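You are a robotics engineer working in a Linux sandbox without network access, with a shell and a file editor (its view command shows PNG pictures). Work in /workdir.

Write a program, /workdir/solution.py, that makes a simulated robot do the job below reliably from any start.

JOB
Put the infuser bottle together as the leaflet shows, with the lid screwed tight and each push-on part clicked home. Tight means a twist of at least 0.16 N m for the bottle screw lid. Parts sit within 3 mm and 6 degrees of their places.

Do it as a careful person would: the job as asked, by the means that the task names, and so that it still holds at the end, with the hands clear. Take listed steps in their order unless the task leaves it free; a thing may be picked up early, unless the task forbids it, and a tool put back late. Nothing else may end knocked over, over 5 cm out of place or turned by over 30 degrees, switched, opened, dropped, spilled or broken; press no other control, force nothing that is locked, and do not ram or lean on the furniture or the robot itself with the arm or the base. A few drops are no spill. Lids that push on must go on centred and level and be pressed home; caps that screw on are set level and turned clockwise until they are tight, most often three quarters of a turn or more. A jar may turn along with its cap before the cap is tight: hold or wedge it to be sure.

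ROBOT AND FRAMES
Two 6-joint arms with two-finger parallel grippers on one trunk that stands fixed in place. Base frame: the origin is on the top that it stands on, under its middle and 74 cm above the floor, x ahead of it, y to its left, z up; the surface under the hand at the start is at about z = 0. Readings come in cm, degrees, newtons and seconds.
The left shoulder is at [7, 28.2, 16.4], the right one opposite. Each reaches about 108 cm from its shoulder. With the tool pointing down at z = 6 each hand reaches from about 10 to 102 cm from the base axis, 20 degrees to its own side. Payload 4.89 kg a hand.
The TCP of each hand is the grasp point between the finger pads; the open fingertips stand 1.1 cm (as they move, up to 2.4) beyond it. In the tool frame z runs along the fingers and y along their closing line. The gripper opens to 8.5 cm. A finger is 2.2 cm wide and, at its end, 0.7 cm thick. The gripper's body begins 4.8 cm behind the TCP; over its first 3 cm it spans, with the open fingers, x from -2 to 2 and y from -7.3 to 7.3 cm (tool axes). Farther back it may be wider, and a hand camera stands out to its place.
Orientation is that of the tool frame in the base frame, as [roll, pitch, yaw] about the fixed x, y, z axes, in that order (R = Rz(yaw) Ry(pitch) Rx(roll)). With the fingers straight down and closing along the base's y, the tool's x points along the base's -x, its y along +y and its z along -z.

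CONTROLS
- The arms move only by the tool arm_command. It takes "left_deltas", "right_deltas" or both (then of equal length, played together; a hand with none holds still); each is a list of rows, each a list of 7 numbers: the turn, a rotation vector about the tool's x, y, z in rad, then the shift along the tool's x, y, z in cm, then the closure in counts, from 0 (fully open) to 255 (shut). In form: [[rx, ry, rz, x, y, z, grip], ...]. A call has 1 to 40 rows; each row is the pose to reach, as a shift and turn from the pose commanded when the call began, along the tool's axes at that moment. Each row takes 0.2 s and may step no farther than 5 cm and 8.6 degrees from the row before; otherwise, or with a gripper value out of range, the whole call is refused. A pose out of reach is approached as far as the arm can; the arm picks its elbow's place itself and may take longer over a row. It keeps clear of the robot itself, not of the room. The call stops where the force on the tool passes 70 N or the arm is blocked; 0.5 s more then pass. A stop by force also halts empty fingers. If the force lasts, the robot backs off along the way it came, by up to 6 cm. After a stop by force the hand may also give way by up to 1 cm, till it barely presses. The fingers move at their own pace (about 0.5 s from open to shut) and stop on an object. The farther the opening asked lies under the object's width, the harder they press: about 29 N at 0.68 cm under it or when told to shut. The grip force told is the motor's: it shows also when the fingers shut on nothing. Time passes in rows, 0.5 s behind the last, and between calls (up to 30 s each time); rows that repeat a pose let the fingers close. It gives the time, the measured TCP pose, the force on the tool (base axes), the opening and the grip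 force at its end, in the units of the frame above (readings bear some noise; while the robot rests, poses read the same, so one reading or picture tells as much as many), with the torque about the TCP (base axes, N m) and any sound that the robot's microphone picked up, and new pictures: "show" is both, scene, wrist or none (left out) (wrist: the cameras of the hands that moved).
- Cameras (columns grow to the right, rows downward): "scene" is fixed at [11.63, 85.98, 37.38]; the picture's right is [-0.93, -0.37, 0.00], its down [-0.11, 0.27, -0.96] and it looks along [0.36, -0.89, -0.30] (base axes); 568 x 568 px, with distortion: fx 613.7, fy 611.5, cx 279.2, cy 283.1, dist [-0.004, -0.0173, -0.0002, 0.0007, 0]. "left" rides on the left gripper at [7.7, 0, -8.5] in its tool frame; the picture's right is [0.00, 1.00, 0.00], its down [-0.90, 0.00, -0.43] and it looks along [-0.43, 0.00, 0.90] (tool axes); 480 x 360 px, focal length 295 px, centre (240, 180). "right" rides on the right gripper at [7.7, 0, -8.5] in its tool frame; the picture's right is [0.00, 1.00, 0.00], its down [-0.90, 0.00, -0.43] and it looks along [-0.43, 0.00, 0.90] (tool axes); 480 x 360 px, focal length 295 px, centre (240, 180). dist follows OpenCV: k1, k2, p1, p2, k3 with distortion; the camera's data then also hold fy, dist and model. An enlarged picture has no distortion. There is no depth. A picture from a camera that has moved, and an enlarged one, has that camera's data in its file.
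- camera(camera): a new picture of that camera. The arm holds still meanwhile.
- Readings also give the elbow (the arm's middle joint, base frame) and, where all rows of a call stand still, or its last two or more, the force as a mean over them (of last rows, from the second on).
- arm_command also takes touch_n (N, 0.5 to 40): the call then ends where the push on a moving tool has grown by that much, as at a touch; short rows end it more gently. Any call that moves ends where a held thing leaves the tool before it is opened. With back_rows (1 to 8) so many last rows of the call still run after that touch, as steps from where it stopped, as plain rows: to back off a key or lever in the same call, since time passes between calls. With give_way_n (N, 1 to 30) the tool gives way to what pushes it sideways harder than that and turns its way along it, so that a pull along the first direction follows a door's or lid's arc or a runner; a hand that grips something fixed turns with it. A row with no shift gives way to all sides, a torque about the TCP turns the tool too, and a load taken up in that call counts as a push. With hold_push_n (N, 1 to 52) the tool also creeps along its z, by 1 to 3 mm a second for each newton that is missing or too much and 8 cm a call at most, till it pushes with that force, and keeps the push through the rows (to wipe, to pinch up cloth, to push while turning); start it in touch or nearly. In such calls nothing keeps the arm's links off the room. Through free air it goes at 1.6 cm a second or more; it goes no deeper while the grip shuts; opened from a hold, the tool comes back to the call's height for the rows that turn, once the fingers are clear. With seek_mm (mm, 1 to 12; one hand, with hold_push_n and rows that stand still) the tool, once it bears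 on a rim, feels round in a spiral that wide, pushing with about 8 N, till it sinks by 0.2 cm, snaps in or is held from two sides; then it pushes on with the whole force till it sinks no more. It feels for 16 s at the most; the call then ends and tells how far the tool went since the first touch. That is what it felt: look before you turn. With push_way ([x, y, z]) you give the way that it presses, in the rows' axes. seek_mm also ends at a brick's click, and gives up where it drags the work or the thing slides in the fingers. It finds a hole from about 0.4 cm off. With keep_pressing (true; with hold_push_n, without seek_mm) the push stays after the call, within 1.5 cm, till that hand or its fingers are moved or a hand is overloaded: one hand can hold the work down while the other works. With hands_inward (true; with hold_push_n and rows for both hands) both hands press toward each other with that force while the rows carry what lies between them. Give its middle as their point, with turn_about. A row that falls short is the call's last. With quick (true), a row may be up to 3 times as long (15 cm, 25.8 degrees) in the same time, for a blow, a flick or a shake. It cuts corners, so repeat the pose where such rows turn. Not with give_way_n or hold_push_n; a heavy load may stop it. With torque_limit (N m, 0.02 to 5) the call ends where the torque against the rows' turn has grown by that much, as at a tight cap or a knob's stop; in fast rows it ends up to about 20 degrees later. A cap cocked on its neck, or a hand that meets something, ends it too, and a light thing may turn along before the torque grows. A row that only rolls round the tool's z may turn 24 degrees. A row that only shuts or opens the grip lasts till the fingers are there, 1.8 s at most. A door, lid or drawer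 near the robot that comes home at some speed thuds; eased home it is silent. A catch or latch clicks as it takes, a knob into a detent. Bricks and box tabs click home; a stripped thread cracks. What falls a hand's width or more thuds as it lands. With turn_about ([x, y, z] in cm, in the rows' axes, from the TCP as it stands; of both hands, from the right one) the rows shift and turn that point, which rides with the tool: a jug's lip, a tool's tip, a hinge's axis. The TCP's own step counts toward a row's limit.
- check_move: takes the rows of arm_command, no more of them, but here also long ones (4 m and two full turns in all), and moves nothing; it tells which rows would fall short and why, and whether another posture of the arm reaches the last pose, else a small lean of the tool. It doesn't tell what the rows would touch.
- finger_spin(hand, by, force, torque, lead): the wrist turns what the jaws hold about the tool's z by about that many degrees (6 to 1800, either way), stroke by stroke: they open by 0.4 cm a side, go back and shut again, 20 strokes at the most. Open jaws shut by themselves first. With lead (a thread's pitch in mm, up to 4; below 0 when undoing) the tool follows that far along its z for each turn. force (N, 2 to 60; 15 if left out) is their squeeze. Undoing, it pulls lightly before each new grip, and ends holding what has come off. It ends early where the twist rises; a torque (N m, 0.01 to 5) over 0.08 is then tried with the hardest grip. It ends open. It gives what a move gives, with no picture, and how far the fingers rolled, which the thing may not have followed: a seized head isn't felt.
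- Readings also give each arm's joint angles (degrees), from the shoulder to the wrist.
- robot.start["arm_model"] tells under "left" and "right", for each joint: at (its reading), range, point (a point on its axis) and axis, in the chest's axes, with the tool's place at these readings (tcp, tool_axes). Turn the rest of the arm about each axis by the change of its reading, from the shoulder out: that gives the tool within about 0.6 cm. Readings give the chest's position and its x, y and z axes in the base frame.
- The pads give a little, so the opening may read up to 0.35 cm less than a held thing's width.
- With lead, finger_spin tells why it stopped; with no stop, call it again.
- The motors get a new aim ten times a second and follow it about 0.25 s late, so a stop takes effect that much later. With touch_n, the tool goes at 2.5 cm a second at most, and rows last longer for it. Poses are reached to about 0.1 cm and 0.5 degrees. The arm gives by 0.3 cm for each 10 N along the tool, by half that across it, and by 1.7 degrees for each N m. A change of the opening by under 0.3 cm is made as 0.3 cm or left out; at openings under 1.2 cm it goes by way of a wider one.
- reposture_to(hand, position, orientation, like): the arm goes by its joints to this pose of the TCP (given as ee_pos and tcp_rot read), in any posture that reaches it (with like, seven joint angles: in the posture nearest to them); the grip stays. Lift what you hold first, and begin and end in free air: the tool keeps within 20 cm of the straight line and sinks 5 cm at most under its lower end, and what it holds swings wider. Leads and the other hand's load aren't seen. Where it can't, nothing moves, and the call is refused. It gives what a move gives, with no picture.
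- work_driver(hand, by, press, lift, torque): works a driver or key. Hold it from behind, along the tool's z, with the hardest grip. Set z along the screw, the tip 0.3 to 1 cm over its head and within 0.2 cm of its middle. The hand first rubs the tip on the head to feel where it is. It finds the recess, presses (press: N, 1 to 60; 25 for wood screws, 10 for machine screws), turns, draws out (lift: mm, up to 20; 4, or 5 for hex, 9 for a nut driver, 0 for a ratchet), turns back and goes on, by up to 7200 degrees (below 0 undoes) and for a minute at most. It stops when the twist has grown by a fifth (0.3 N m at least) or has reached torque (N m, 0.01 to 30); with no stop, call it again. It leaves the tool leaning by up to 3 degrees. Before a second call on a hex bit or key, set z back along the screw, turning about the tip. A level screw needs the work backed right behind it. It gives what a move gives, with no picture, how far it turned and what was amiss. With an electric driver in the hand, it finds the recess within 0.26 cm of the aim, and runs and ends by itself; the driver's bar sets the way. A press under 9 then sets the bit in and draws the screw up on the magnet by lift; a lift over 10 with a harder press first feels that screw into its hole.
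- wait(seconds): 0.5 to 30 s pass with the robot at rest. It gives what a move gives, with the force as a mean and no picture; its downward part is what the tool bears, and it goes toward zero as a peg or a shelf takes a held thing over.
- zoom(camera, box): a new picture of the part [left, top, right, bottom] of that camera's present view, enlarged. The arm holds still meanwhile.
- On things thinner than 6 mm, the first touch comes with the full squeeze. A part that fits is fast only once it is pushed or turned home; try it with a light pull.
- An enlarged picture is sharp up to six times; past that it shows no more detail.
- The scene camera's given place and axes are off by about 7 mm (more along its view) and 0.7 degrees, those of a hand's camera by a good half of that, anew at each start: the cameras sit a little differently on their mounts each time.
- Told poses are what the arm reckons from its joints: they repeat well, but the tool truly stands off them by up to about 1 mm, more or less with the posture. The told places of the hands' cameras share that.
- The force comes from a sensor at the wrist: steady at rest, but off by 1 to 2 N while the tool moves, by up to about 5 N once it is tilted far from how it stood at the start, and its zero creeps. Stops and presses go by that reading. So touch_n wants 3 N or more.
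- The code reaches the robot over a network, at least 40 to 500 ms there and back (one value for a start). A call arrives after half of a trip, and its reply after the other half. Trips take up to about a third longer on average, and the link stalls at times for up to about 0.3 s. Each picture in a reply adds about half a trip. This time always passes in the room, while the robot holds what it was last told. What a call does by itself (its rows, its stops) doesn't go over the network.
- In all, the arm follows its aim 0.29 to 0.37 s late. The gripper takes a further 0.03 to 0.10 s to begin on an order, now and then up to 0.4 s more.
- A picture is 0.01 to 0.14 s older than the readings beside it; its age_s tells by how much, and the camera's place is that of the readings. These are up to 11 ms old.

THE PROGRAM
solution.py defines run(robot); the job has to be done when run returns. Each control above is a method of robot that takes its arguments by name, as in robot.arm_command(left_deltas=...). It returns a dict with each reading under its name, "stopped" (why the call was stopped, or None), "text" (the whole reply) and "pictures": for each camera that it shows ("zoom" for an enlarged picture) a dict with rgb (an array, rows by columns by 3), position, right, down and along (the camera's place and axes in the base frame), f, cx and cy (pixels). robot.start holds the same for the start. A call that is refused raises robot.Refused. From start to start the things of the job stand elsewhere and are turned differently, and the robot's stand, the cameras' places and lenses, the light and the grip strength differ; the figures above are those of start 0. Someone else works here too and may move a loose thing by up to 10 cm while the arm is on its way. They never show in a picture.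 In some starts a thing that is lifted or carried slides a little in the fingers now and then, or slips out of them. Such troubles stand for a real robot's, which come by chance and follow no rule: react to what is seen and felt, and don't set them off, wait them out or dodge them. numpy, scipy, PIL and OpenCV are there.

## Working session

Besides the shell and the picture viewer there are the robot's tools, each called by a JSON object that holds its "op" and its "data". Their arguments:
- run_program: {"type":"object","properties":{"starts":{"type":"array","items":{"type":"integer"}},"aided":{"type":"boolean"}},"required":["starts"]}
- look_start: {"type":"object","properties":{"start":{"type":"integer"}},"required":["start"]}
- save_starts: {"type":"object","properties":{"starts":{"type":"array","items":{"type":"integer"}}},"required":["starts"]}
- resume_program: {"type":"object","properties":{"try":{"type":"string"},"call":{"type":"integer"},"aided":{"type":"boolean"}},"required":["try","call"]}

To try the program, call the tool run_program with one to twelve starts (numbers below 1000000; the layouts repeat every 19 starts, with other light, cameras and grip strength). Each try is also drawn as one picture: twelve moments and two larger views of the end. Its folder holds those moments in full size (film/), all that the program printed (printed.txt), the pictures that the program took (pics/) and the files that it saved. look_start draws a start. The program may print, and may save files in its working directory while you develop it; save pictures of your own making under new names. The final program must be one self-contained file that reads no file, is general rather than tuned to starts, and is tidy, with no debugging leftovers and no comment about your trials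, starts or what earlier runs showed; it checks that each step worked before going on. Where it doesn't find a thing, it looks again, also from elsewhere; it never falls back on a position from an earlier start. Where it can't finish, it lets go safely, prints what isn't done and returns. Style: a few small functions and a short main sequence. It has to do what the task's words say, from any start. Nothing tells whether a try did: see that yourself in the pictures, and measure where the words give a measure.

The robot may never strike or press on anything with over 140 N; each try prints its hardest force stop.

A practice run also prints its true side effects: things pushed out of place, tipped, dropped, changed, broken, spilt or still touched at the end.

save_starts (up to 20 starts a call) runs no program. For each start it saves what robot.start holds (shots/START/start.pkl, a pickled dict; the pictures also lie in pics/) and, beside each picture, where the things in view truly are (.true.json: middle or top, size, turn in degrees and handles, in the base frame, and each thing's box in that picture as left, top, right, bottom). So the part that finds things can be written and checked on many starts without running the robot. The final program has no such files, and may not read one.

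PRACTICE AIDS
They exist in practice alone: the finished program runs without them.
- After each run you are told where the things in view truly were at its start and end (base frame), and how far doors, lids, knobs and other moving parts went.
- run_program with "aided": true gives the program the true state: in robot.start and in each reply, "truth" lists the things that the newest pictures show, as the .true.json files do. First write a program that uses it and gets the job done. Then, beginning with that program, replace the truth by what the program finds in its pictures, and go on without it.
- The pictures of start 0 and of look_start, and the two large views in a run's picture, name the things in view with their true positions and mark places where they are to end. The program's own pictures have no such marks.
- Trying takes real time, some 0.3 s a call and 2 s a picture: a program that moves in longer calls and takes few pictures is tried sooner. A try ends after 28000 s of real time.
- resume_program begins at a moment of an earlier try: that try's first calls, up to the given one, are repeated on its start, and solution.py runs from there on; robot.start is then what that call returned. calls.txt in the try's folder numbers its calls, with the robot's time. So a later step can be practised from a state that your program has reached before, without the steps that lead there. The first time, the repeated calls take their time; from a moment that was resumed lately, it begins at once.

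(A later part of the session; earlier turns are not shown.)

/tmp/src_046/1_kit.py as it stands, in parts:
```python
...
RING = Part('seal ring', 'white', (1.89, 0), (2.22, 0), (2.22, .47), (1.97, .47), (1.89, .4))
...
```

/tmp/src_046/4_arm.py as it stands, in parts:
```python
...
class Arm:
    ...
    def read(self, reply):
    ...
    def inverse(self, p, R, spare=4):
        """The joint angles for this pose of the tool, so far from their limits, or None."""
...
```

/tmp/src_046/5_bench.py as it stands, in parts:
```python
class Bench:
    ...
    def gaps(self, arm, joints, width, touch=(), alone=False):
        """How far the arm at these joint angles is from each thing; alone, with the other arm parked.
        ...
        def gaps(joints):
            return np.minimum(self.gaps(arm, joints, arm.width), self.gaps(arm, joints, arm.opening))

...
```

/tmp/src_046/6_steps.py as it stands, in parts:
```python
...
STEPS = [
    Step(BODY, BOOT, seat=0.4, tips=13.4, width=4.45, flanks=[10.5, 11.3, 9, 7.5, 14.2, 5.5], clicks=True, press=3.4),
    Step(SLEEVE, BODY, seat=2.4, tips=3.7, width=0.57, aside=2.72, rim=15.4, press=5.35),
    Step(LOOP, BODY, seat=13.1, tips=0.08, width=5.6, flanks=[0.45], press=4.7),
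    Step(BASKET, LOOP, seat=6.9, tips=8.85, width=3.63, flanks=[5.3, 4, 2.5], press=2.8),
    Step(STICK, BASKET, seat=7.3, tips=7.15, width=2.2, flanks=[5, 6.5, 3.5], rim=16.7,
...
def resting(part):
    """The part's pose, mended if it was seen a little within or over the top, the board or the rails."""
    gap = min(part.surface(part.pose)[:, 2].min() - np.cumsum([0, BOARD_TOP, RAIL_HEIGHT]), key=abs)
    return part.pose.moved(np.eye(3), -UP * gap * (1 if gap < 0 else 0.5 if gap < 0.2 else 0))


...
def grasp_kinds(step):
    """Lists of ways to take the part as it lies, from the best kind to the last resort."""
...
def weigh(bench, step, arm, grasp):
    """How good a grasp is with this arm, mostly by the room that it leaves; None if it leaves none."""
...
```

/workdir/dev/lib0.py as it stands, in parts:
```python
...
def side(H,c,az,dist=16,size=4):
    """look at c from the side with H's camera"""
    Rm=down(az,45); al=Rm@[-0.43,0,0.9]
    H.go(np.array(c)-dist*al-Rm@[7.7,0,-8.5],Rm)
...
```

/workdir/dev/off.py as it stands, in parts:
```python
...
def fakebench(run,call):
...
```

```bash
cd /workdir; cat dev/off.py; cat dev/hooks.py; cat dev/drop.py; grep -v "check:\|'grip': 8.5\|cand\|fit approach" runs/046_start98/log.txt | grep -n -i "ring" | cut -c1-260 | head -60
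```

```text
import sys,pickle,glob,time,json
src=''.join(open(f).read() for f in sorted(glob.glob('/workdir/src/*.py')))
exec(compile(src,'src','exec'))
np.set_printoptions(precision=2,suppress=True,linewidth=200)
NAMES={'bottle boot':BOOT,'bottle body':BODY,'grip sleeve':SLEEVE,'carry loop':LOOP,'infuser basket':BASKET,'ice stick':STICK,'ice stick stopper':STOPPER,'strainer':STRAINER,'seal ring':RING,'bottle screw lid':LID,'drinking spout':SPOUT,'spout cap':CAP}
class FakeArm:
    def __init__(s,side):
        s.load=None; s.side=side; s.eye=np.array([7.7,0,-8.42]); a=unit(np.array([-.43,0,.903])); s.lens=np.array([[0,1,0],np.cross(a,[0,1,0]),a]).T
def mkview(arm,d):
    arm.p,arm.R,arm.width=d['p'],d['R'],d['w']; v=View(arm,d['pic']); v.rgb=d['pic']['rgb']; v.tag=d['tag']; return v
def load(path):
    D=pickle.load(open(path,'rb')); arms={s:FakeArm(s) for s in('left','right')}
    return [mkview(arms[d['side']],d) for d in D['data']],D['truth'],arms
def draw(v,parts,k=1):
    im=cv2.resize(v.rgb[...,::-1],None,fx=k,fy=k,interpolation=cv2.INTER_CUBIC)
    for part in parts:
        P,_,w=edges(part,v)
        for u,ww in zip((v.project(P)+0.5)*k-0.5,w):
            x,y=int(round(u[0])),int(round(u[1])); im[y:y+1+(k>1),x:x+1+(k>1)]=(0,0,255) if ww>0.5 else (0,255,255)
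    return im[::-1,::-1].copy()
def grid(ims,cols,path,sc=1):
    H=max(i.shape[0] for i in ims);W=max(i.shape[1] for i in ims)
    ims=[np.pad(i,((0,H-i.shape[0]),(0,W-i.shape[1]),(0,0))) for i in ims]
    while len(ims)%cols: ims.append(ims[0]*0)
    im=np.vstack([np.hstack(ims[k:k+cols]) for k in range(0,len(ims),cols)])
    cv2.imwrite(path,im if sc==1 else cv2.resize(im,None,fx=sc,fy=sc,interpolation=cv2.INTER_AREA))
BYNAME={p.name:p for p in PARTS}
def recs(run):
    out={}
    for d in pickle.load(open(f'/workdir/runs/{run}/views.pkl','rb')):
        a=FakeArm(d['side']); a.eye,a.lens,a.p,a.R,a.width=d['eye'],d['lens'],d['p'],d['R'],d['w']
        pic=dict(d['pic'],rgb=cv2.imdecode(d['pic']['png'],1)); v=View(a,pic); v.rgb=pic['rgb']; v.d=d; v.part=BYNAME[d['part']]; v.who=d['who']; v.n=d['n']; out[d['n']]=v
    return out
def setposes(v):
    for p in PARTS: p.pose=Pose(*v.d['poses'][p.name]) if p.name in v.d['poses'] else None
class Rb:
    def check_move(s,**k): return {}
def fakebench(run,call):
    st=pickle.load(open(f'/workdir/runs/{run}/state_{call}.pkl','rb')); n=int(run.split('start')[1])%19
    r=Rb(); r.start=pickle.load(open(f'/workdir/shots/{n}/start.pkl','rb')); b=Bench(r)
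    for k,q in st['poses'].items(): BYNAME[k].pose=q and Pose(*q)
    b.bottle=[BYNAME[k] for k in st['bottle']]; b.top=Worktop.__new__(Worktop); b.top.__dict__.update(st['top'])
    for a in b.arms:
        a.p,a.R=np.array([44,42.*a.sign,30]),pointing(0); a.joints=a.inverse(a.p,a.R)
    return b


# ================================================================ practice hooks (not in the final program)
import pickle as _pk, time as _tm, traceback as _tb
np.set_printoptions(precision=2, suppress=True, linewidth=200)
_N = {'bottle boot':BOOT,'bottle body':BODY,'grip sleeve':SLEEVE,'carry loop':LOOP,'infuser basket':BASKET,'ice stick':STICK,'ice stick stopper':STOPPER,'strainer':STRAINER,'seal ring':RING,'bottle screw lid':LID,'drinking spout':SPOUT,'spout cap':CAP}
_T, _S, _REC = {}, dict(calls=0, clock=0, depth=0, bench=None, view=0), []
class _Robot:
    def __init__(s, r): s.r, s.start, s.Refused = r, r.start, r.Refused
    def __getattr__(s, name):
        def call(**kw):
            rep = getattr(s.r, name)(**kw)
            _S['calls'] += 1; _S['clock'] = rep.get('clock', _S['clock'])
            if _S['calls'] > 1500 or _S['clock'] > 3000 or _tm.process_time() > 1200: raise RuntimeError('watchdog')
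            if name == 'zoom':
                for t in rep.get('truth') or []:
                    if t['name'] in _N: _T[_N[t['name']].name] = t
            if name == 'check_move':
                for k in rep:
                    if 'fall short' in k and rep[k]: _say('check:', rep[k][:40], '...', rep[k][rep[k].find('(') :][:110])
            if name == 'arm_command':
                side = 'left' if 'left_deltas' in kw else 'right'
                opts = {k: v for k, v in kw.items() if 'deltas' not in k}
                rows = kw[side + '_deltas']; still = len(rows) == 3 and np.abs(np.array(rows)[:, :6]).max() < 1e-6
                if still: opts['grip'] = round(8.5 * (1 - rows[0][6] / 255), 2); opts['gf'] = rep[side + '_grip_force']
                opts.pop('push_way', 0)
                if rep['stopped'] or rep.get('heard') or opts:
                    w = rep[side + '_width']
                    _say(' ', side[0], opts, 'p', np.array(rep[side + '_ee_pos']), 'tip %.2f' % (rep[side + '_ee_pos'][2] - fingertip(w)), 'w', w, 'F', rep[side + '_wrist_force'], 'Mz', rep[side + '_moment'][2], 'j6', rep[side + '_joint angles'][6], (rep['stopped'] or '')[:60], rep.get('heard') or '')
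            return rep
        return call
_LOG = open('log.txt', 'w')
def _say(*a): print('[%d %.0fs]' % (_S['calls'], _S['clock']) + ' ' * _S['depth'], *a, file=_LOG, flush=True)
def _err(part):
    t = _T.get(part.name)
    if not part.pose: return 'none' + (f" true {t['centre']} tilt {t['tilt']}" if t else '')
    s = f'{part.pose.middle} tilt {part.pose.tilt:.1f}'
    if t:
        c = np.array(t['centre'], float)
        if part is LOOP: c = c - 1.5 * heading(t['yaw']) - [0, 0, .1]
        s += f" err {part.pose.middle - c} true tilt {t['tilt']}"
        if part is LOOP: s += f" yaw {part.yaw} true {t['yaw']}"
        elif part.pose.tilt > 20: s += f" az {azimuth(part.pose.axis):.0f} true yaw {t['yaw']}"
    return s
def _trace(name, quiet=False):
    f = globals()[name]
    def g(*a, **k):
        parts = [x.part if isinstance(x, Step) else x for x in (*a, *[y[0] for y in a if isinstance(y, list) and len(y) == 1]) if isinstance(x, (Step, Part))] or [x.load for x in a if isinstance(x, Arm) and x.load]
        if not quiet: _say('>', name, *[p.name for p in parts], *[x.side for x in a if isinstance(x, Arm)])
        _S['depth'] += 1
        try: r = f(*a, **k)
        except Trouble as e:
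            _S['depth'] -= 1; _say('!', name, e); raise
        _S['depth'] -= 1
        if name == 'identify' and len(a[1]) > 1:
            for p in a[1]:
                if p.name in _T and not (p.pose and p.pose.tilt < 5 and _T[p.name]['tilt'] < 5 and np.linalg.norm(p.pose.middle - _T[p.name]['centre']) < .4 + 1.6 * (p is LOOP)): _say('= seen', p.name, _err(p), 'true', _T[p.name]['centre'])
        elif quiet: _say('=', name, *[p.name + ' ' + _err(p) for p in parts[:1]], '->', (r[0].side, r[1].style, 'w %.2f' % r[1].width) if isinstance(r, tuple) else '' if isinstance(r, View) else r)
        return r
    globals()[name] = g
_fit0, _view0 = fit, Arm.view
def _view(arm, *a):
    v = _view0(arm, *a); v.n = _S['view']; _S['view'] += 1; v.truth = dict(_T); return v
Arm.view = _view
_init0 = View.__init__
def _init(s, arm, picture):
    _init0(s, arm, picture); s.pic = picture
View.__init__ = _init
def fit(part, views, doubt):
    import sys
    who = sys._getframe(1).f_code.co_name
    if who == 'refit': who = sys._getframe(2).f_code.co_name
    before = {p.name: (p.pose.middle, p.pose.axis) for p in PARTS if p.pose}
    r = _fit0(part, views, doubt)
    if who == 'sightings' and any(f.name == 'look_again' for f in _tb.extract_stack()) and r > 0.25:
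        _say('cand', part.name, 'score %.2f' % r, 'lik %.2f' % np.mean([likeness(part, part.pose, v, .3)[0] for v in views]), _err(part))
    if who not in ('sightings', 'fit_mount'):
        _say('fit', who, part.name, [v.n for v in views], 'score %.2f' % r, 'moved', part.pose.middle - before[part.name][0], _err(part))
    if who != 'fit_mount':
        for v in views:
            if not hasattr(v, 'kept'):
                v.kept = 1
                _REC.append(dict(n=v.n, who=who, part=part.name, poses=before, side=v.arm.side, p=v.p, R=v.R, w=float(v.width), eye=v.arm.eye, lens=v.arm.lens, truth=v.truth,
                                 pic=dict(f=v.pic['f'], cx=v.pic['cx'], cy=v.pic['cy'], png=cv2.imencode('.png', v.pic['rgb'])[1])))
    return r
_hd0 = handle_direction
def handle_direction(views):
    r = _hd0(views); _say('handle', r, 'true', _T.get('carry loop', {}).get('yaw')); return r
for _n in TRACE.split(): _trace(_n)
for _n in QUIET.split(): _trace(_n, True)
_mount0, _stock0, _run0 = mount, take_stock, run
def _dump(bench):
    st = dict(poses={p.name: p.pose and (p.pose.middle, p.pose.axis) for p in PARTS}, bottle=[p.name for p in bench.bottle], yaw=LOOP.yaw, top=bench.top.__dict__,
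              arms=[(a.eye, a.lens, a.opening) for a in bench.arms], start={k: bench.arms[0].robot.start[k] for k in ('arm_model',)}, f=bench.arms[0].f)
    _pk.dump(st, open('state_%d.pkl' % _S['calls'], 'wb'))
def mount(bench, step):
    _dump(bench)
    r = _mount0(bench, step)
    if r and step.part is STICK and 'ice stick' not in _T: _say('STICK off %.2f' % np.hypot(*(STICK.pose.middle - BASKET.pose.middle)[:2]))
    if r and step.part is STICK and 'ice stick' in _T:
        _say('STICK off %.2f' % np.hypot(*(STICK.pose.middle - BASKET.pose.middle)[:2]), 'true', np.subtract(_T['ice stick']['centre'], _T['basket']['centre'])[:2])
    return r
def take_stock(bench):
    if not RESUME:
        _stock0(bench)
        for a in bench.arms: _say('mount', a.side, a.eye)
        return
    st = _S['state']; byname = {p.name: p for p in PARTS}
    for n, q in st['poses'].items(): byname[n].pose = q and Pose(*q)
    LOOP.yaw = st.get('yaw', -90)
    bench.bottle = [byname[n] for n in st['bottle']]
    bench.top = Worktop.__new__(Worktop); bench.top.__dict__.update(st['top'])
    for a, (a.eye, a.lens, a.opening) in ((a, x) for a, x in zip(bench.arms, st['arms'])): pass
    STEPS[:] = [s for s in STEPS if s.part not in bench.bottle]
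def run(robot):
    r = _Robot(robot)
    if RESUME:
        st = _S['state'] = _pk.loads(bytes.fromhex(RESUME)); _S['calls'] = st['calls']
        z = np.zeros(3)
        r.start = {**robot.start, **st['start'], 'pictures': {s: dict(f=st['f'], position=z, right=z, down=z, along=z) for s in ('left', 'right')}}
    t = _tm.process_time()
    try: _run0(r)
    except Exception as e: _say(_tb.format_exc() if not isinstance(e, Trouble) else ''); print('EXC', repr(e))
    finally:
        _pk.dump(_REC, open('views.pkl', 'wb')); _say('END cpu %.0f' % (_tm.process_time() - t))


# ---- practice only: let parts go in mid-carry, to exercise the recovery
_D = dict(armed=None, done=set(), rng=None)
_follow0, _carry0, _complete0 = Arm.follow, carry_over, complete
def _follow(arm, poses, **options):
    if _D['armed'] and arm.load is _D['armed'] and len(poses) >= 4 and not options:
        _D['armed'] = None
        k = max(1, int(len(poses[:40]) * _D['rng'].uniform(0.25, 1.0)) - 1)
        rows = arm.rows(poses[:k + 2])
        for row in list(rows.values())[0][k - 1:]: row[6] = int(255 * (1 - min(arm.width + 1.2, 8.5) / 8.5)) if arm.load is not RING else 230
        arm.read(arm.robot.arm_command(**rows))
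        _say('DROP', arm.load.name, 'at', arm.p, 'row', k, 'of', len(poses))
        arm.opening = float(arm.width)
        arm.lose_load()
    return _follow0(arm, poses, **options)
Arm.follow = _follow
def carry_over(bench, arm, step):
    if _D['rng'] is None:
        _D['rng'] = np.random.default_rng(int(abs(arm.eye[0]) * 1e6))
        _D['parts'] = [PARTS[2:][i] for i in _D['rng'].choice(10, DROPS, replace=False, p=unit(np.array(WEIGHTS, float)) / unit(np.array(WEIGHTS, float)).sum())]
        _say('WILL DROP', [p.name for p in _D['parts']])
    if step.part in _D['parts'] and step.part not in _D['done']:
        _D['done'].add(step.part); _D['armed'] = step.part
    return _carry0(bench, arm, step)
def complete(bench, step):
    c0 = _S['calls']
    try:
        _complete0(bench, step)
        if step.part in _D['done']: _say('RESULT ok', step.part.name, _S['calls'] - c0, 'calls')
    except Trouble as e:
        _say('RESULT FAIL', step.part.name, _S['calls'] - c0, 'calls', e)
        if step.part not in (SLEEVE, STOPPER, RING, CAP): raise
        free_hands(bench); bench.bottle.append(step.part); step.part.pose = seat_of(step)
DROPS, WEIGHTS = 3, [1, 1, .6, .8, 1.2, 1.2, 1.2, 1, 1, 1]
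_screw0 = screw_tight
def screw_tight(arm, step):
    if 'undo' not in _D:
        _D['undo'] = _D['rng'].random() < 0.3
        if _D['undo']:
            _say('WILL UNDO'); step.seat -= 1
            try: return _screw0(arm, step)
            finally: step.seat += 1; _say('UNDONE', arm.p, arm.width, arm.load and arm.load.name, arm.stopped)
    return _screw0(arm, step)
226:[573 840s]  > approach seal ring
227:[578 844s]   = plan_grasp seal ring [ 19.02 -23.05   2.  ] tilt 0.2 err [ 0.02 -0.05 -0.  ] true tilt 0 -> ('right', (15, -15, np.float64(0.235)), 'w 4.44')
228:[584 851s]  > pick seal ring right
231:[593 865s]  > put_down seal ring right
232:[596 871s]    fit check_load seal ring [110] score 0.15 moved [0.02 0.08 0.17] [ 30.27 -40.68   2.93] tilt 0.7 err [-0.03  0.12  0.13] true tilt 1
233:[596 871s]    fit check_load seal ring [110] score 0.17 moved [0.02 0.07 0.26] [ 30.26 -40.69   3.03] tilt 0.2 err [-0.04  0.11  0.23] true tilt 1
234:[596 871s]    fit check_load seal ring [110] score 0.18 moved [0.04 0.16 0.05] [ 30.29 -40.6    2.81] tilt 6.1 err [-0.01  0.2   0.01] true tilt 1
235:[596 871s]   = check_load seal ring [ 30.27 -40.68   2.93] tilt 0.7 err [-0.03  0.12  0.13] true tilt 1 -> 
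240:[606 887s] = mount seal ring [ 30.27 -40.69   1.36] tilt 0.3 err [-0.03  0.11 -1.44] true tilt 1 -> False
241:[606 887s]  > approach seal ring
242:[610 892s]   = plan_grasp seal ring [ 30.27 -40.69   1.36] tilt 0.3 err [-0.03  0.11 -1.44] true tilt 1 -> ('right', (15, -15, np.float64(0.235)), 'w 4.44')
243:[616 913s]  > pick seal ring right
246:[627 929s]  > put_down seal ring right
247:[630 930s]    fit check_load seal ring [113] score 0.17 moved [-0.   -0.   -0.02] [ 30.23 -40.68   2.76] tilt 0.4 err [ 0.03  0.02 -0.04] true tilt 2
248:[630 930s]    fit check_load seal ring [113] score 0.16 moved [-0.   -0.   -0.04] [ 30.22 -40.68   2.74] tilt 0.4 err [ 0.02  0.02 -0.06] true tilt 2
249:[630 930s]    fit check_load seal ring [113] score 0.17 moved [ 0.02  0.   -0.27] [ 30.25 -40.68   2.51] tilt 8.1 err [ 0.05  0.02 -0.29] true tilt 2
250:[630 930s]   = check_load seal ring [ 30.23 -40.68   2.78] tilt 0.1 err [ 0.03  0.02 -0.02] true tilt 2 -> 
255:[638 944s] = mount seal ring [ 30.26 -40.69   1.16] tilt 0.4 err [ 0.06  0.01 -1.64] true tilt 2 -> False
256:[638 944s]  > approach seal ring
257:[642 948s]   = plan_grasp seal ring [ 30.26 -40.69   1.16] tilt 0.4 err [ 0.06  0.01 -1.64] true tilt 2 -> ('right', (15, -15, np.float64(0.235)), 'w 4.44')
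258:[648 966s]  > pick seal ring right
262:[658 981s]  ! pick the fingers missed the seal ring
263:[658 981s] ! mount the fingers missed the seal ring
264:[658 981s] > recover seal ring
265:[690 1011s]  > search seal ring
266:[696 1036s]   = identify seal ring [ 30.13 -40.43   1.22] tilt 0.1 err [ 0.03 -0.03  0.02] true tilt 0 -> True
267:[702 1050s]   = identify seal ring [ 30.15 -40.4    1.14] tilt 0.1 err [ 0.05 -0.   -0.06] true tilt 0 -> True
268:[702 1050s]  > approach seal ring
269:[706 1054s]   = plan_grasp seal ring [ 30.15 -40.4    1.14] tilt 0.1 err [ 0.05 -0.   -0.06] true tilt 0 -> ('right', (15, -15, np.float64(0.235)), 'w 4.44')
270:[712 1069s]  > pick seal ring right
273:[718 1078s]  > put_down seal ring right
274:[721 1081s]    fit check_load seal ring [130] score 0.07 moved [-0.01 -0.01 -0.02] [ 30.26 -40.8    2.75] tilt 0.4 err [ 1.16 -1.5   0.05] true tilt 1
275:[721 1081s]    fit check_load seal ring [130] score 0.11 moved [0.18 0.14 0.82] [ 30.46 -40.65   3.59] tilt 0.3 err [ 1.36 -1.35  0.89] true tilt 1
276:[721 1081s]    fit check_load seal ring [130] score 0.00 moved [0. 0. 0.] [ 30.28 -40.79   2.77] tilt 0.3 err [ 1.18 -1.49  0.07] true tilt 1
277:[721 1081s]   = check_load seal ring [ 30.28 -40.79   2.77] tilt 0.3 err [ 1.18 -1.49  0.07] true tilt 1 -> 
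282:[731 1096s] = mount seal ring [ 30.22 -40.71   1.21] tilt 0.6 err [ 1.12 -1.41 -1.49] true tilt 1 -> False
283:[731 1096s]  > approach seal ring
284:[735 1100s]   = plan_grasp seal ring [ 30.22 -40.71   1.21] tilt 0.6 err [ 1.12 -1.41 -1.49] true tilt 1 -> ('right', (330, -4, np.float64(0.235)), 'w 1.95')
285:[745 1113s]   = plan_grasp seal ring [ 29.14 -39.28   1.12] tilt 2.2 err [ 0.04  0.02 -0.08] true tilt 0 -> ('right', (345, -15, np.float64(0.235)), 'w 4.45')
286:[751 1131s]  > pick seal ring right
289:[762 1147s]  > put_down seal ring right
290:[765 1150s]    fit check_load seal ring [135] score 0.07 moved [-0.01  0.01 -0.03] [ 30.26 -40.74   2.68] tilt 0.1 err [ 1.46  1.16 -0.92] true tilt 26
291:[765 1150s]    fit check_load seal ring [135] score 0.10 moved [ 0.22 -0.16  0.95] [ 30.49 -40.9    3.65] tilt 0.3 err [1.69 1.   0.05] true tilt 26
292:[765 1150s]    fit check_load seal ring [135] score 0.10 moved [ 0.34 -0.24  0.85] [ 30.61 -40.99   3.56] tilt 4.4 err [ 1.81  0.91 -0.04] true tilt 26
293:[765 1150s]   = check_load seal ring [ 30.27 -40.74   2.7 ] tilt 0.3 err [ 1.47  1.16 -0.9 ] true tilt 26 -> 
298:[775 1166s] = mount seal ring [ 30.24 -40.78   1.21] tilt 0.3 err [ 1.44  1.12 -2.39] true tilt 26 -> False
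299:[775 1166s]  > approach seal ring
300:[779 1169s]   = plan_grasp seal ring [ 30.24 -40.78   1.21] tilt 0.3 err [ 1.44  1.12 -2.39] true tilt 26 -> ('right', (345, -15, np.float64(0.235)), 'w 4.44')
301:[789 1191s]   = plan_grasp seal ring [ 29.03 -42.34   1.17] tilt 1.0 err [ 0.03 -0.04 -0.03] true tilt 0 -> ('right', (345, -15, np.float64(0.235)), 'w 4.44')
302:[795 1207s]  > pick seal ring right
305:[804 1220s]  > put_down seal ring right
307:[806 1223s]  ! put_down the seal ring slipped out of the fingers
308:[806 1223s] ! mount the seal ring slipped out of the fingers
309:[806 1223s] > recover seal ring
310:[838 1256s]  = seen seal ring [ 29.49 -43.05   1.74] tilt 0.6 err [-0.01  0.05  0.54] true tilt 0 true [29.5, -43.1, 1.2]
311:[838 1256s]  > search seal ring
312:[845 1283s]   = identify seal ring [ 29.5  -43.13   1.36] tilt 0.1 err [-0.   -0.03  0.16] true tilt 0 -> True
313:[851 1297s]   = identify seal ring [ 29.48 -43.13   1.17] tilt 0.2 err [-0.02 -0.03 -0.03] true tilt 0 -> True
314:[851 1297s]  > approach seal ring
315:[855 1307s]   = plan_grasp seal ring [ 29.48 -43.13   1.17] tilt 0.2 err [-0.02 -0.03 -0.03] true tilt 0 -> ('right', (345, -15, np.float64(0.235)), 'w 4.44')
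```

```bash
cd /workdir; awk -F'[][ ]' '$2>=570 && $2<=612' runs/046_start98/log.txt | cut -c1-260 | head -50; ls runs/046_start98/state_* | tr '\n' ' '
```

```text
[570 836s]    r {'grip': 1.8, 'gf': 0.0} p [ 23.86 -11.28  20.55] tip 18.11 w 1.87 F [0.9, -0.2, -0.8] Mz 0.01 j6 22.3  
[573 840s] = mount strainer [ 23.77 -11.27  17.85] tilt 0.1 err [-0.03  0.03 -2.75] true tilt 1 -> True
[573 840s] RESULT ok strainer 101 calls
[573 840s]  > approach seal ring
[576 844s]    check: row 12, 13, 14 (row 12: the arm would me ... (row 12: the arm would meet the other arm; short by 0.5 cm and 1.0 degrees; no clear posture reaches the last 
[578 844s]   = plan_grasp seal ring [ 19.02 -23.05   2.  ] tilt 0.2 err [ 0.02 -0.05 -0.  ] true tilt 0 -> ('right', (15, -15, np.float64(0.235)), 'w 4.44')
[584 851s]   fit approach seal ring [108, 109] score 0.64 moved [ 0.    0.04 -0.06] [ 19.02 -23.01   1.94] tilt 0.4 err [ 0.02 -0.01 -0.06] true tilt 0
[584 851s]   fit approach seal ring [108, 109] score 0.64 moved [ 0.    0.04 -0.06] [ 19.02 -23.01   1.94] tilt 0.4 err [ 0.02 -0.01 -0.06] true tilt 0
[584 851s]   fit approach seal ring [109] score 0.66 moved [ 0.  0. -0.] [ 19.02 -23.     1.94] tilt 0.4 err [ 0.02 -0.   -0.06] true tilt 0
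[584 851s]   fit approach seal ring [108, 109] score 0.64 moved [-0. -0. -0.] [ 19.02 -23.01   1.94] tilt 0.4 err [ 0.02 -0.01 -0.06] true tilt 0
[584 851s]   fit approach seal ring [108, 109] score 0.64 moved [ 0.  0. -0.] [ 19.02 -23.     1.93] tilt 0.0 err [ 0.02 -0.   -0.07] true tilt 0
[584 851s]  > pick seal ring right
[588 858s]     r {'touch_n': 4} p [ 18.64 -23.08   4.23] tip 2.21 w 5.57 F [0.8, 0.1, 0.2] Mz 0.01 j6 3.4  
[592 863s]     r {'grip': 0.0, 'gf': 34.6} p [ 18.58 -23.14   4.29] tip 1.86 w 2.04 F [0.4, 0.1, 1.6] Mz -0.01 j6 3.3  
[593 865s]  > put_down seal ring right
[596 871s]    fit check_load seal ring [110] score 0.15 moved [0.02 0.08 0.17] [ 30.27 -40.68   2.93] tilt 0.7 err [-0.03  0.12  0.13] true tilt 1
[596 871s]    fit check_load seal ring [110] score 0.17 moved [0.02 0.07 0.26] [ 30.26 -40.69   3.03] tilt 0.2 err [-0.04  0.11  0.23] true tilt 1
[596 871s]    fit check_load seal ring [110] score 0.18 moved [0.04 0.16 0.05] [ 30.29 -40.6    2.81] tilt 6.1 err [-0.01  0.2   0.01] true tilt 1
[596 871s]   = check_load seal ring [ 30.27 -40.68   2.93] tilt 0.7 err [-0.03  0.12  0.13] true tilt 1 -> 
[600 878s]     r {'touch_n': 4} p [ 30.14 -41.19   3.55] tip 1.12 w 2.04 F [0.2, 0.6, 0.3] Mz 0.02 j6 -89.4 stopped in row 9 (right hand): the force on the tool changed 
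[601 880s]     r {'grip': 1.93, 'gf': 4.4} p [ 30.14 -41.18   3.6 ] tip 1.17 w 2.11 F [0.1, 0.6, 1.9] Mz -0.01 j6 -89.4  
[602 881s]     r {'grip': 2.33, 'gf': 2.5} p [ 30.11 -41.2    3.56] tip 1.13 w 2.23 F [-0.1, 0.1, -0.2] Mz 0.01 j6 -89.5  
[603 883s]     r {'grip': 5.53, 'gf': 0.0} p [ 30.11 -41.2    3.56] tip 1.53 w 5.52 F [-0.5, 0.4, 0.0] Mz 0.03 j6 -89.5  
[606 887s] = mount seal ring [ 30.27 -40.69   1.36] tilt 0.3 err [-0.03  0.11 -1.44] true tilt 1 -> False
[606 887s]  > approach seal ring
[610 892s]   = plan_grasp seal ring [ 30.27 -40.69   1.36] tilt 0.3 err [-0.03  0.11 -1.44] true tilt 1 -> ('right', (15, -15, np.float64(0.235)), 'w 4.44')
runs/046_start98/state_1132.pkl runs/046_start98/state_1212.pkl runs/046_start98/state_1285.pkl runs/046_start98/state_1317.pkl runs/046_start98/state_136.pkl runs/046_start98/state_1381.pkl runs/046_start98/state_1413.pkl runs/046_start98/state_1454.pkl runs/046_start98/state_171.pkl runs/046_start98/state_217.pkl runs/046_start98/state_260.pkl runs/046_start98/state_306.pkl runs/046_start98/state_354.pkl runs/046_start98/state_420.pkl runs/046_start98/state_472.pkl runs/046_start98/state_537.pkl runs/046_start98/state_573.pkl runs/046_start98/state_606.pkl runs/046_start98/state_638.pkl runs/046_start98/state_70.pkl runs/046_start98/state_702.pkl runs/046_start98/state_731.pkl runs/046_start98/state_775.pkl runs/046_start98/state_851.pkl runs/046_start98/state_885.pkl 
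```

```bash
cd /workdir; cat > tmp/t1.py <<'E'
exec(open('/workdir/dev/off.py').read())
import glob,os
st=sorted(int(f.split('_')[-1][:-4]) for f in glob.glob('runs/046_start98/state_*'))
print(st)
for c in (573,606):
    b=fakebench('046_start98',c)
    step=STEPS[7]
    print(RING.pose.middle,RING.pose.tilt, resting(RING).middle, b.top.centre)
    for i,gs in enumerate(grasp_kinds(step)):
        o=[x for x in (weigh(b,step,a,g) for a,g in product(b.arms,gs)) if x]
        print(i,len(gs),len(o))
        if i<2:
            g=gs[1]; a=b.arms[1]; j=a.inverse(g.p,g.R); print(g.p,g.enter,b.gaps(a,j,g.enter,[RING],alone=True))
E
python tmp/t1.py
```

```text
[70, 136, 171, 217, 260, 306, 354, 420, 472, 537, 573, 606, 638, 702, 731, 775, 851, 885, 1132, 1212, 1285, 1317, 1381, 1413, 1454]
[ 19.02 -23.05   2.  ] 0.15755294788333474 [ 19.02 -23.05   1.97] [ 27.25 -10.75]
0 24 0Traceback (most recent call last):
  File "/workdir/tmp/t1.py", line 13, in <module>
    g=gs[1]; a=b.arms[1]; j=a.inverse(g.p,g.R); print(g.p,g.enter,b.gaps(a,j,g.enter,[RING],alone=True))
                                                                  ~~~~~~^^^^^^^^^^^^^^^^^^^^^^^^^^^^^^^
  File "src", line 728, in gaps
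  File "src", line 627, in balls
  File "src", line 582, in forward
TypeError: unsupported operand type(s) for -: 'NoneType' and 'float'
```

```bash
cd /workdir; cat > tmp/t1.py <<'E'
exec(open('/workdir/dev/off.py').read())
for c in (573,606):
    b=fakebench('046_start98',c)
    step=STEPS[7]
    print(RING.pose.middle,RING.pose.tilt, resting(RING).middle, b.top.centre)
    for i,gs in enumerate(grasp_kinds(step)):
        o=[x for x in (weigh(b,step,a,g) for a,g in product(b.arms,gs)) if x]
        print(i,len(gs),len(o),[(x[1].side[0],x[2].style[:2]) for x in o][:30])
        if i<1:
          for g in gs[::2]:
            a=b.arms[1]; j=a.inverse(g.p,g.R)
            print(g.style,g.p,g.enter,None if j is None else b.gaps(a,j,g.enter,[RING],alone=True).min(), None if j is None else b.gaps(a,j,g.enter,[RING],alone=True).argmin(),j)
E
python tmp/t1.py
```

```text
[ 19.02 -23.05   2.  ] 0.15755294788333474 [ 19.02 -23.05   1.97] [ 27.25 -10.75]
0 24 0 []
(0, 0, np.float64(0.235)) [ 19.02 -23.04   4.32] 1.25 None None None
(30, 0, np.float64(0.235)) [ 19.02 -23.04   4.32] 1.25 None None None
(60, 0, np.float64(0.235)) [ 19.02 -23.04   4.32] 1.25 None None None
(90, 0, np.float64(0.235)) [ 19.02 -23.04   4.32] 1.25 None None None
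(120, 0, np.float64(0.235)) [ 19.02 -23.04   4.32] 1.25 None None None
(150, 0, np.float64(0.235)) [ 19.02 -23.04   4.32] 1.25 None None None
(180, 0, np.float64(0.235)) [ 19.02 -23.04   4.32] 1.25 None None None
(210, 0, np.float64(0.235)) [ 19.02 -23.04   4.32] 1.25 None None None
(240, 0, np.float64(0.235)) [ 19.02 -23.04   4.32] 1.25 None None None
(270, 0, np.float64(0.235)) [ 19.02 -23.04   4.32] 1.25 None None None
(300, 0, np.float64(0.235)) [ 19.02 -23.04   4.32] 1.25 None None None
(330, 0, np.float64(0.235)) [ 19.02 -23.04   4.32] 1.25 None None None
1 48 1 [('l', (165, 4))]
2 48 19 [('l', (150, 15)), ('l', (165, 15)), ('l', (180, 15)), ('l', (195, 15)), ('l', (210, 15)), ('l', (285, 15)), ('l', (330, -15)), ('r', (0, -15)), ('r', (15, -15)), ('r', (30, -15)), ('r', (45, -15)), ('r', (60, -15)), ('r', (75, -15)), ('r', (90, -15)), ('r', (105, -15)), ('r', (165, 15)), ('r', (180, 15)), ('r', (285, 15)), ('r', (345, -15))]
3 48 22 [('l', (135, 25)), ('l', (150, 25)), ('l', (165, 25)), ('l', (180, 25)), ('l', (195, 25)), ('l', (210, 25)), ('l', (285, 25)), ('l', (300, 25)), ('l', (315, -25)), ('l', (330, -25)), ('r', (0, -25)), ('r', (15, -25)), ('r', (30, -25)), ('r', (105, -25)), ('r', (120, -25)), ('r', (150, 25)), ('r', (165, 25)), ('r', (180, 25)), ('r', (285, 25)), ('r', (300, 25)), ('r', (330, -25)), ('r', (345, -25))]
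4 48 20 [('l', (0, -35)), ('l', (135, 35)), ('l', (135, -35)), ('l', (150, 35)), ('l', (165, 35)), ('l', (180, 35)), ('l', (300, -35)), ('l', (315, 35)), ('l', (315, -35)), ('l', (330, -35)), ('l', (345, -35)), ('r', (0, -35)), ('r', (135, 35)), ('r', (135, -35)), ('r', (150, 35)), ('r', (165, 35)), ('r', (315, 35)), ('r', (315, -35)), ('r', (330, -35)), ('r', (345, -35))]
5 48 26 [('l', (0, -45)), ('l', (15, -45)), ('l', (135, -45)), ('l', (135, 45)), ('l', (150, -45)), ('l', (150, 45)), ('l', (165, 45)), ('l', (180, 45)), ('l', (195, 45)), ('l', (285, -45)), ('l', (300, -45)), ('l', (315, -45)), ('l', (315, 45)), ('l', (330, -45)), ('l', (330, 45)), ('l', (345, -45)), ('r', (0, -45)), ('r', (15, -45)), ('r', (135, -45)), ('r', (135, 45)), ('r', (150, 45)), ('r', (165, 45)), ('r', (315, -45)), ('r', (315, 45)), ('r', (330, -45)), ('r', (345, -45))]
[ 30.27 -40.69   1.36] 0.26317512516139846 [ 30.27 -40.69   1.36] [ 27.25 -10.75]
0 24 23 [('l', (0, 0)), ('l', (15, 0)), ('l', (30, 0)), ('l', (45, 0)), ('l', (60, 0)), ('l', (75, 0)), ('l', (90, 0)), ('l', (105, 0)), ('l', (135, 0)), ('l', (150, 0)), ('l', (165, 0)), ('l', (180, 0)), ('l', (195, 0)), ('l', (210, 0)), ('l', (225, 0)), ('l', (240, 0)), ('l', (255, 0)), ('l', (270, 0)), ('l', (285, 0)), ('l', (300, 0)), ('l', (315, 0)), ('l', (330, 0)), ('l', (345, 0))]
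(0, 0, np.float64(0.235)) [ 30.26 -40.7    3.71] 1.25 None None None
(30, 0, np.float64(0.235)) [ 30.26 -40.7    3.71] 1.25 None None None
(60, 0, np.float64(0.235)) [ 30.26 -40.7    3.71] 1.25 None None None
(90, 0, np.float64(0.235)) [ 30.26 -40.7    3.71] 1.25 None None None
(120, 0, np.float64(0.235)) [ 30.26 -40.7    3.71] 1.25 None None None
(150, 0, np.float64(0.235)) [ 30.26 -40.7    3.71] 1.25 None None None
(180, 0, np.float64(0.235)) [ 30.26 -40.7    3.71] 1.25 None None None
(210, 0, np.float64(0.235)) [ 30.26 -40.7    3.71] 1.25 None None None
(240, 0, np.float64(0.235)) [ 30.26 -40.7    3.71] 1.25 None None None
(270, 0, np.float64(0.235)) [ 30.26 -40.7    3.71] 1.25 None None None
(300, 0, np.float64(0.235)) [ 30.26 -40.7    3.71] 1.25 None None None
(330, 0, np.float64(0.235)) [ 30.26 -40.7    3.71] 1.25 None None None
1 48 46 [('l', (0, 4)), ('l', (0, -4)), ('l', (15, 4)), ('l', (15, -4)), ('l', (30, 4)), ('l', (30, -4)), ('l', (45, 4)), ('l', (45, -4)), ('l', (60, 4)), ('l', (60, -4)), ('l', (75, 4)), ('l', (75, -4)), ('l', (90, 4)), ('l', (90, -4)), ('l', (105, 4)), ('l', (105, -4)), ('l', (135, 4)), ('l', (135, -4)), ('l', (150, 4)), ('l', (150, -4)), ('l', (165, 4)), ('l', (165, -4)), ('l', (180, 4)), ('l', (180, -4)), ('l', (195, 4)), ('l', (195, -4)), ('l', (210, 4)), ('l', (210, -4)), ('l', (225, 4)), ('l', (225, -4))]
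2 48 52 [('l', (0, -15)), ('l', (0, 15)), ('l', (15, -15)), ('l', (15, 15)), ('l', (30, -15)), ('l', (30, 15)), ('l', (45, -15)), ('l', (45, 15)), ('l', (60, -15)), ('l', (75, -15)), ('l', (90, -15)), ('l', (105, -15)), ('l', (135, -15)), ('l', (150, -15)), ('l', (165, -15)), ('l', (165, 15)), ('l', (180, -15)), ('l', (180, 15)), ('l', (195, -15)), ('l', (195, 15)), ('l', (210, -15)), ('l', (210, 15)), ('l', (225, -15)), ('l', (225, 15)), ('l', (240, 15)), ('l', (255, 15)), ('l', (270, 15)), ('l', (285, 15)), ('l', (300, 15)), ('l', (315, 15))]
3 48 34 [('l', (30, 25)), ('l', (45, -25)), ('l', (60, -25)), ('l', (75, -25)), ('l', (90, -25)), ('l', (105, -25)), ('l', (210, -25)), ('l', (225, 25)), ('l', (240, 25)), ('l', (255, 25)), ('l', (270, 25)), ('l', (285, 25)), ('l', (300, 25)), ('r', (0, -25)), ('r', (15, -25)), ('r', (30, -25)), ('r', (45, -25)), ('r', (60, -25)), ('r', (75, -25)), ('r', (90, 25)), ('r', (105, 25)), ('r', (120, 25)), ('r', (180, 25)), ('r', (195, 25)), ('r', (210, 25)), ('r', (225, 25)), ('r', (240, 25)), ('r', (255, 25)), ('r', (270, -25)), ('r', (285, -25))]
4 48 29 [('l', (45, -35)), ('l', (60, -35)), ('l', (75, -35)), ('l', (225, 35)), ('l', (240, 35)), ('l', (255, 35)), ('r', (0, -35)), ('r', (15, -35)), ('r', (30, -35)), ('r', (45, -35)), ('r', (60, -35)), ('r', (75, -35)), ('r', (90, 35)), ('r', (90, -35)), ('r', (105, 35)), ('r', (120, 35)), ('r', (180, 35)), ('r', (195, 35)), ('r', (210, 35)), ('r', (225, 35)), ('r', (240, 35)), ('r', (255, 35)), ('r', (270, 35)), ('r', (270, -35)), ('r', (285, -35)), ('r', (300, -35)), ('r', (315, -35)), ('r', (330, -35)), ('r', (345, -35))]
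5 48 33 [('l', (15, -45)), ('l', (30, -45)), ('l', (45, -45)), ('l', (60, -45)), ('l', (195, 45)), ('l', (210, 45)), ('l', (225, 45)), ('l', (240, 45)), ('r', (0, -45)), ('r', (15, -45)), ('r', (30, -45)), ('r', (45, -45)), ('r', (60, -45)), ('r', (75, -45)), ('r', (75, 45)), ('r', (90, -45)), ('r', (90, 45)), ('r', (105, 45)), ('r', (120, 45)), ('r', (180, 45)), ('r', (195, 45)), ('r', (210, 45)), ('r', (225, 45)), ('r', (240, 45)), ('r', (255, -45)), ('r', (255, 45)), ('r', (270, -45)), ('r', (270, 45)), ('r', (285, -45)), ('r', (300, -45))]
```

```bash
cd /workdir; for r in runs/039_start60 runs/045_start88 runs/041_start79; do echo $r; grep "plan_grasp\|put_down\|= mount" $r/log.txt 2>/dev/null| cut -c1-200 | grep -i "ring\|strainer" ; done; grep -h "plan_grasp" runs/04[15]_start*/log.txt runs/039_start*/log.txt | grep -v "tilt [1-9][0-9]\|, 0, np" | cut -c1-200 | head -60
```

```text
runs/039_start60
[386 537s]   = plan_grasp strainer [ 27.5  -22.95   2.64] tilt 0.2 -> ('right', (0, 0, 0.66), 'w 0.99')
[420 579s] = mount strainer [ 23.42 -11.08  17.83] tilt 0.1 -> True
[425 584s]   = plan_grasp seal ring [ 19.   -22.92   2.08] tilt 0.1 -> ('right', (15, -15, np.float64(0.235)), 'w 4.44')
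[442 606s]  > put_down seal ring right
[453 625s] = mount seal ring [ 30.78 -40.51   1.22] tilt 0.4 -> False
[457 629s]   = plan_grasp seal ring [ 30.78 -40.51   1.22] tilt 0.4 -> ('right', (15, -4, np.float64(0.235)), 'w 1.95')
[503 686s] = mount seal ring [ 23.52 -11.18  16.87] tilt 0.9 -> True
runs/045_start88
[427 623s]   = plan_grasp strainer [ 27.47 -22.96   2.52] tilt 0.3 -> ('right', (345, 0, 0.66), 'w 0.99')
[465 673s] = mount strainer [ 23.67 -11.01  17.81] tilt 0.3 -> True
[470 678s]   = plan_grasp seal ring [ 18.94 -22.98   2.05] tilt 0.2 -> ('right', (15, -15, np.float64(0.235)), 'w 4.44')
[484 697s]  > put_down seal ring right
[497 718s] = mount seal ring [ 30.23 -43.99   1.27] tilt 0.1 -> False
[501 722s]   = plan_grasp seal ring [ 30.23 -43.99   1.27] tilt 0.1 -> ('right', (15, -15, np.float64(0.235)), 'w 4.44')
[518 754s]  > put_down seal ring right
[529 770s] = mount seal ring [ 30.2  -44.     1.12] tilt 0.1 -> False
[533 775s]   = plan_grasp seal ring [ 30.2  -44.     1.12] tilt 0.1 -> ('right', (0, -15, np.float64(0.235)), 'w 4.44')
[550 806s]  > put_down seal ring right
[561 823s] = mount seal ring [ 30.23 -44.03   1.12] tilt 0.1 -> False
[565 827s]   = plan_grasp seal ring [ 30.23 -44.03   1.12] tilt 0.1 -> ('right', (30, -15, np.float64(0.235)), 'w 4.44')
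[580 855s]  > put_down seal ring right
[593 875s] = mount seal ring [ 30.29 -44.1    1.21] tilt 0.5 -> False
[597 880s]   = plan_grasp seal ring [ 30.29 -44.1    1.21] tilt 0.5 -> ('right', (0, -15, np.float64(0.235)), 'w 4.44')
[607 897s]   = plan_grasp seal ring [ 31.7  -42.69   1.18] tilt 0.4 -> ('right', (15, -4, np.float64(0.235)), 'w 1.95')
[671 998s] = mount seal ring [ 23.65 -10.99  16.94] tilt 0.5 -> True
runs/041_start79
[106 200s]   = plan_grasp body [34.48  6.77  8.45] tilt 0.2 -> ('left', (330, 0, 10.5), 'w 4.45')
[189 324s]   = plan_grasp carry loop [19.03 18.68  2.29] tilt 0.5 -> ('left', (30, 0, 0.45), 'w 5.60')
[234 383s]   = plan_grasp basket [29.52 15.32  5.94] tilt 0.4 -> ('left', (330, 0, 5.3), 'w 3.63')
[281 455s]   = plan_grasp ice stick [32.7  -4.46  4.89] tilt 0.3 -> ('right', (60, 0, 5), 'w 2.20')
[349 550s]   = plan_grasp stopper [ 22.42 -43.2    1.9 ] tilt 0.3 -> ('right', (15, -25, 0.68), 'w 2.20')
[385 630s]   = plan_grasp stopper [ 30.48 -44.27   1.79] tilt 1.3 -> ('right', (15, -4, 0.68), 'w 1.17')
[460 761s]   = plan_grasp stopper [ 26.52 -36.97   1.87] tilt 0.2 -> ('left', (255, 4, 0.68), 'w 1.17')
[516 860s]   = plan_grasp strainer [ 27.53 -22.9    2.69] tilt 0.5 -> ('right', (0, 0, 0.66), 'w 0.99')
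[554 911s]   = plan_grasp seal ring [ 19.02 -22.98   2.23] tilt 0.6 -> ('right', (15, -15, np.float64(0.235)), 'w 4.44')
[585 962s]   = plan_grasp seal ring [ 30.49 -44.2    1.22] tilt 0.2 -> ('right', (0, -4, np.float64(0.235)), 'w 1.95')
[707 1193s]   = plan_grasp spout [ 16.11 -36.29   2.33] tilt 0.3 -> ('right', (15, -35, 2.3), 'w 1.44')
[738 1239s]   = plan_grasp spout [ 30.51 -35.27   2.32] tilt 0.1 -> ('right', (15, -4, 2.3), 'w 1.41')
[110 174s]   = plan_grasp body [ 31.31 -33.02   8.51] tilt 0.4 -> ('right', (345, 0, 10.5), 'w 4.45')
[213 309s]   = plan_grasp carry loop [23.93 23.73  2.22] tilt 0.5 -> ('right', (195, 0, 0.45), 'w 5.60')
[265 368s]   = plan_grasp basket [39.9  29.33  5.93] tilt 0.4 -> ('left', (15, 0, 5.3), 'w 3.63')
[313 426s]   = plan_grasp ice stick [ 37.17 -13.82   4.5 ] tilt 0.5 -> ('right', (45, 0, 5), 'w 2.20')
[371 496s]   = plan_grasp stopper [ 43.13 -30.51   1.88] tilt 0.2 -> ('right', (30, 0, 0.68), 'w 1.17')
[425 566s]   = plan_grasp strainer [ 32.41 -18.04   2.54] tilt 0.5 -> ('right', (345, 0, 0.66), 'w 0.99')
[105 164s]   = plan_grasp body [34.45 17.45  8.48] tilt 0.1 -> ('left', (330, 0, 10.5), 'w 4.45')
[166 264s]   = plan_grasp body [34.49 17.42  8.33] tilt 0.1 -> ('left', (330, 0, 10.5), 'w 4.45')
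[262 382s]   = plan_grasp carry loop [28.96 28.66  2.05] tilt 0.6 -> ('left', (30, 0, 0.45), 'w 5.60')
[311 434s]   = plan_grasp basket [39.32 33.97  5.81] tilt 0.5 -> ('left', (30, 0, 5.3), 'w 3.63')
[355 486s]   = plan_grasp ice stick [47.72 18.27  4.79] tilt 1.1 -> ('left', (345, 0, 5), 'w 2.20')
[411 554s]   = plan_grasp stopper [ 40.  -32.9   1.8] tilt 0.1 -> ('right', (15, 0, 0.68), 'w 1.17')
[460 615s]   = plan_grasp strainer [ 37.49 -13.     2.58] tilt 0.2 -> ('right', (60, 0, 0.66), 'w 0.99')
[616 834s]   = plan_grasp spout [ 30.5  -31.33   2.15] tilt 0.6 -> ('right', (345, 0, 2.3), 'w 1.41')
[108 173s]   = plan_grasp body [42.29 10.03  8.35] tilt 0.4 -> ('left', (345, 0, 10.5), 'w 4.45')
[194 280s]   = plan_grasp carry loop [29.01 18.67  2.1 ] tilt 0.4 -> ('left', (30, 0, 0.45), 'w 5.60')
[235 323s]   = plan_grasp basket [41.01 23.8   5.81] tilt 0.9 -> ('left', (0, 0, 5.3), 'w 3.63')
[281 380s]   = plan_grasp ice stick [31.37  3.78  4.62] tilt 1.2 -> ('left', (315, 0, 5), 'w 2.20')
[342 455s]   = plan_grasp stopper [ 33.67 -47.42   1.84] tilt 0.4 -> ('right', (285, 0, 0.68), 'w 1.17')
[388 516s]   = plan_grasp strainer [ 37.37 -22.98   2.6 ] tilt 0.3 -> ('right', (345, 0, 0.66), 'w 0.99')
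[550 763s]   = plan_grasp spout [24.9  -8.12  2.4 ] tilt 0.6 -> ('right', (30, 0, 2.3), 'w 1.41')
[589 811s]   = plan_grasp cap [ 39.81 -11.66   2.08] tilt 1.5 -> ('right', (165, 15, np.float64(1.14)), 'w 2.28')
[72 98s]   = plan_grasp body [45.97 10.01  8.51] tilt 0.5 -> ('left', (345, 0, 10.5), 'w 4.45')
[128 231s]   = plan_grasp body [45.98 10.07  8.34] tilt 0.3 -> ('left', (330, 0, 10.5), 'w 4.45')
[225 371s]   = plan_grasp carry loop [29.03 18.71  2.22] tilt 0.1 -> ('left', (15, 0, 0.45), 'w 5.60')
[272 430s]   = plan_grasp basket [32.5  25.66  5.56] tilt 1.4 -> ('left', (15, 0, 5.3), 'w 3.63')
[319 501s]   = plan_grasp ice stick [ 47.22 -21.72   4.63] tilt 1.0 -> ('right', (15, 0, 5), 'w 2.20')
[369 572s]   = plan_grasp stopper [ 40.7  -48.54   1.97] tilt 0.1 -> ('right', (15, 0, 0.68), 'w 1.17')
[417 648s]   = plan_grasp strainer [ 37.64 -22.95   2.39] tilt 0.4 -> ('right', (0, 0, 0.66), 'w 0.99')
[590 950s]   = plan_grasp spout [ 19.66 -22.44   1.25] tilt 0.5 -> ('right', (45, -15, 2.3), 'w 1.44')
[617 989s]   = plan_grasp spout [ 36.52 -31.75   2.22] tilt 0.1 -> ('right', (330, 0, 2.3), 'w 1.41')
[112 194s]   = plan_grasp body [ 44.29 -43.77   8.47] tilt 0.2 -> ('right', (315, 0, 10.5), 'w 4.45')
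[207 331s]   = plan_grasp carry loop [28.98 18.68  2.14] tilt 0.2 -> ('left', (30, 0, 0.45), 'w 5.60')
[257 393s]   = plan_grasp basket [51.76 18.38  6.  ] tilt 0.1 -> ('left', (345, 0, 5.3), 'w 3.63')
[305 460s]   = plan_grasp ice stick [ 50.86 -32.12   4.79] tilt 0.9 -> ('right', (330, 0, 5), 'w 2.20')
[358 532s]   = plan_grasp stopper [ 36.7  -34.08   1.86] tilt 0.1 -> ('right', (345, 0, 0.68), 'w 1.17')
[408 604s]   = plan_grasp strainer [ 37.44 -22.97   2.67] tilt 0.8 -> ('right', (345, 0, 0.66), 'w 0.99')
[573 878s]   = plan_grasp spout [27.06  0.68  2.42] tilt 0.3 -> ('left', (330, 0, 2.3), 'w 1.41')
[104 193s]   = plan_grasp body [34.27 18.28  8.41] tilt 0.3 -> ('left', (330, 0, 10.5), 'w 4.45')
[182 302s]   = plan_grasp carry loop [18.92 23.66  2.23] tilt 0.6 -> ('left', (30, -15, 0.45), 'w 5.60')
[269 438s]   = plan_grasp basket [30.15 27.24  5.76] tilt 0.3 -> ('left', (0, 0, 5.3), 'w 3.63')
[313 507s]   = plan_grasp ice stick [39.1  -3.54  4.88] tilt 0.7 -> ('right', (30, 0, 5), 'w 2.20')
[369 588s]   = plan_grasp stopper [ 37.04 -37.98   1.96] tilt 0.0 -> ('right', (315, 0, 0.68), 'w 1.17')
[420 668s]   = plan_grasp strainer [ 27.5  -17.95   2.59] tilt 0.6 -> ('right', (0, 0, 0.66), 'w 0.99')
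[582 954s]   = plan_grasp spout [ 21.75 -38.17   2.19] tilt 0.7 -> ('right', (15, -25, 2.3), 'w 1.44')
[614 1002s]   = plan_grasp spout [ 30.29 -38.75   2.26] tilt 0.2 -> ('right', (345, -4, 2.3), 'w 1.41')
[106 179s]   = plan_grasp body [34.74 26.24  8.36] tilt 0.4 -> ('left', (345, 0, 10.5), 'w 4.45')
[193 293s]   = plan_grasp carry loop [18.97 28.69  2.16] tilt 0.4 -> ('left', (15, -25, 0.45), 'w 5.60')
```

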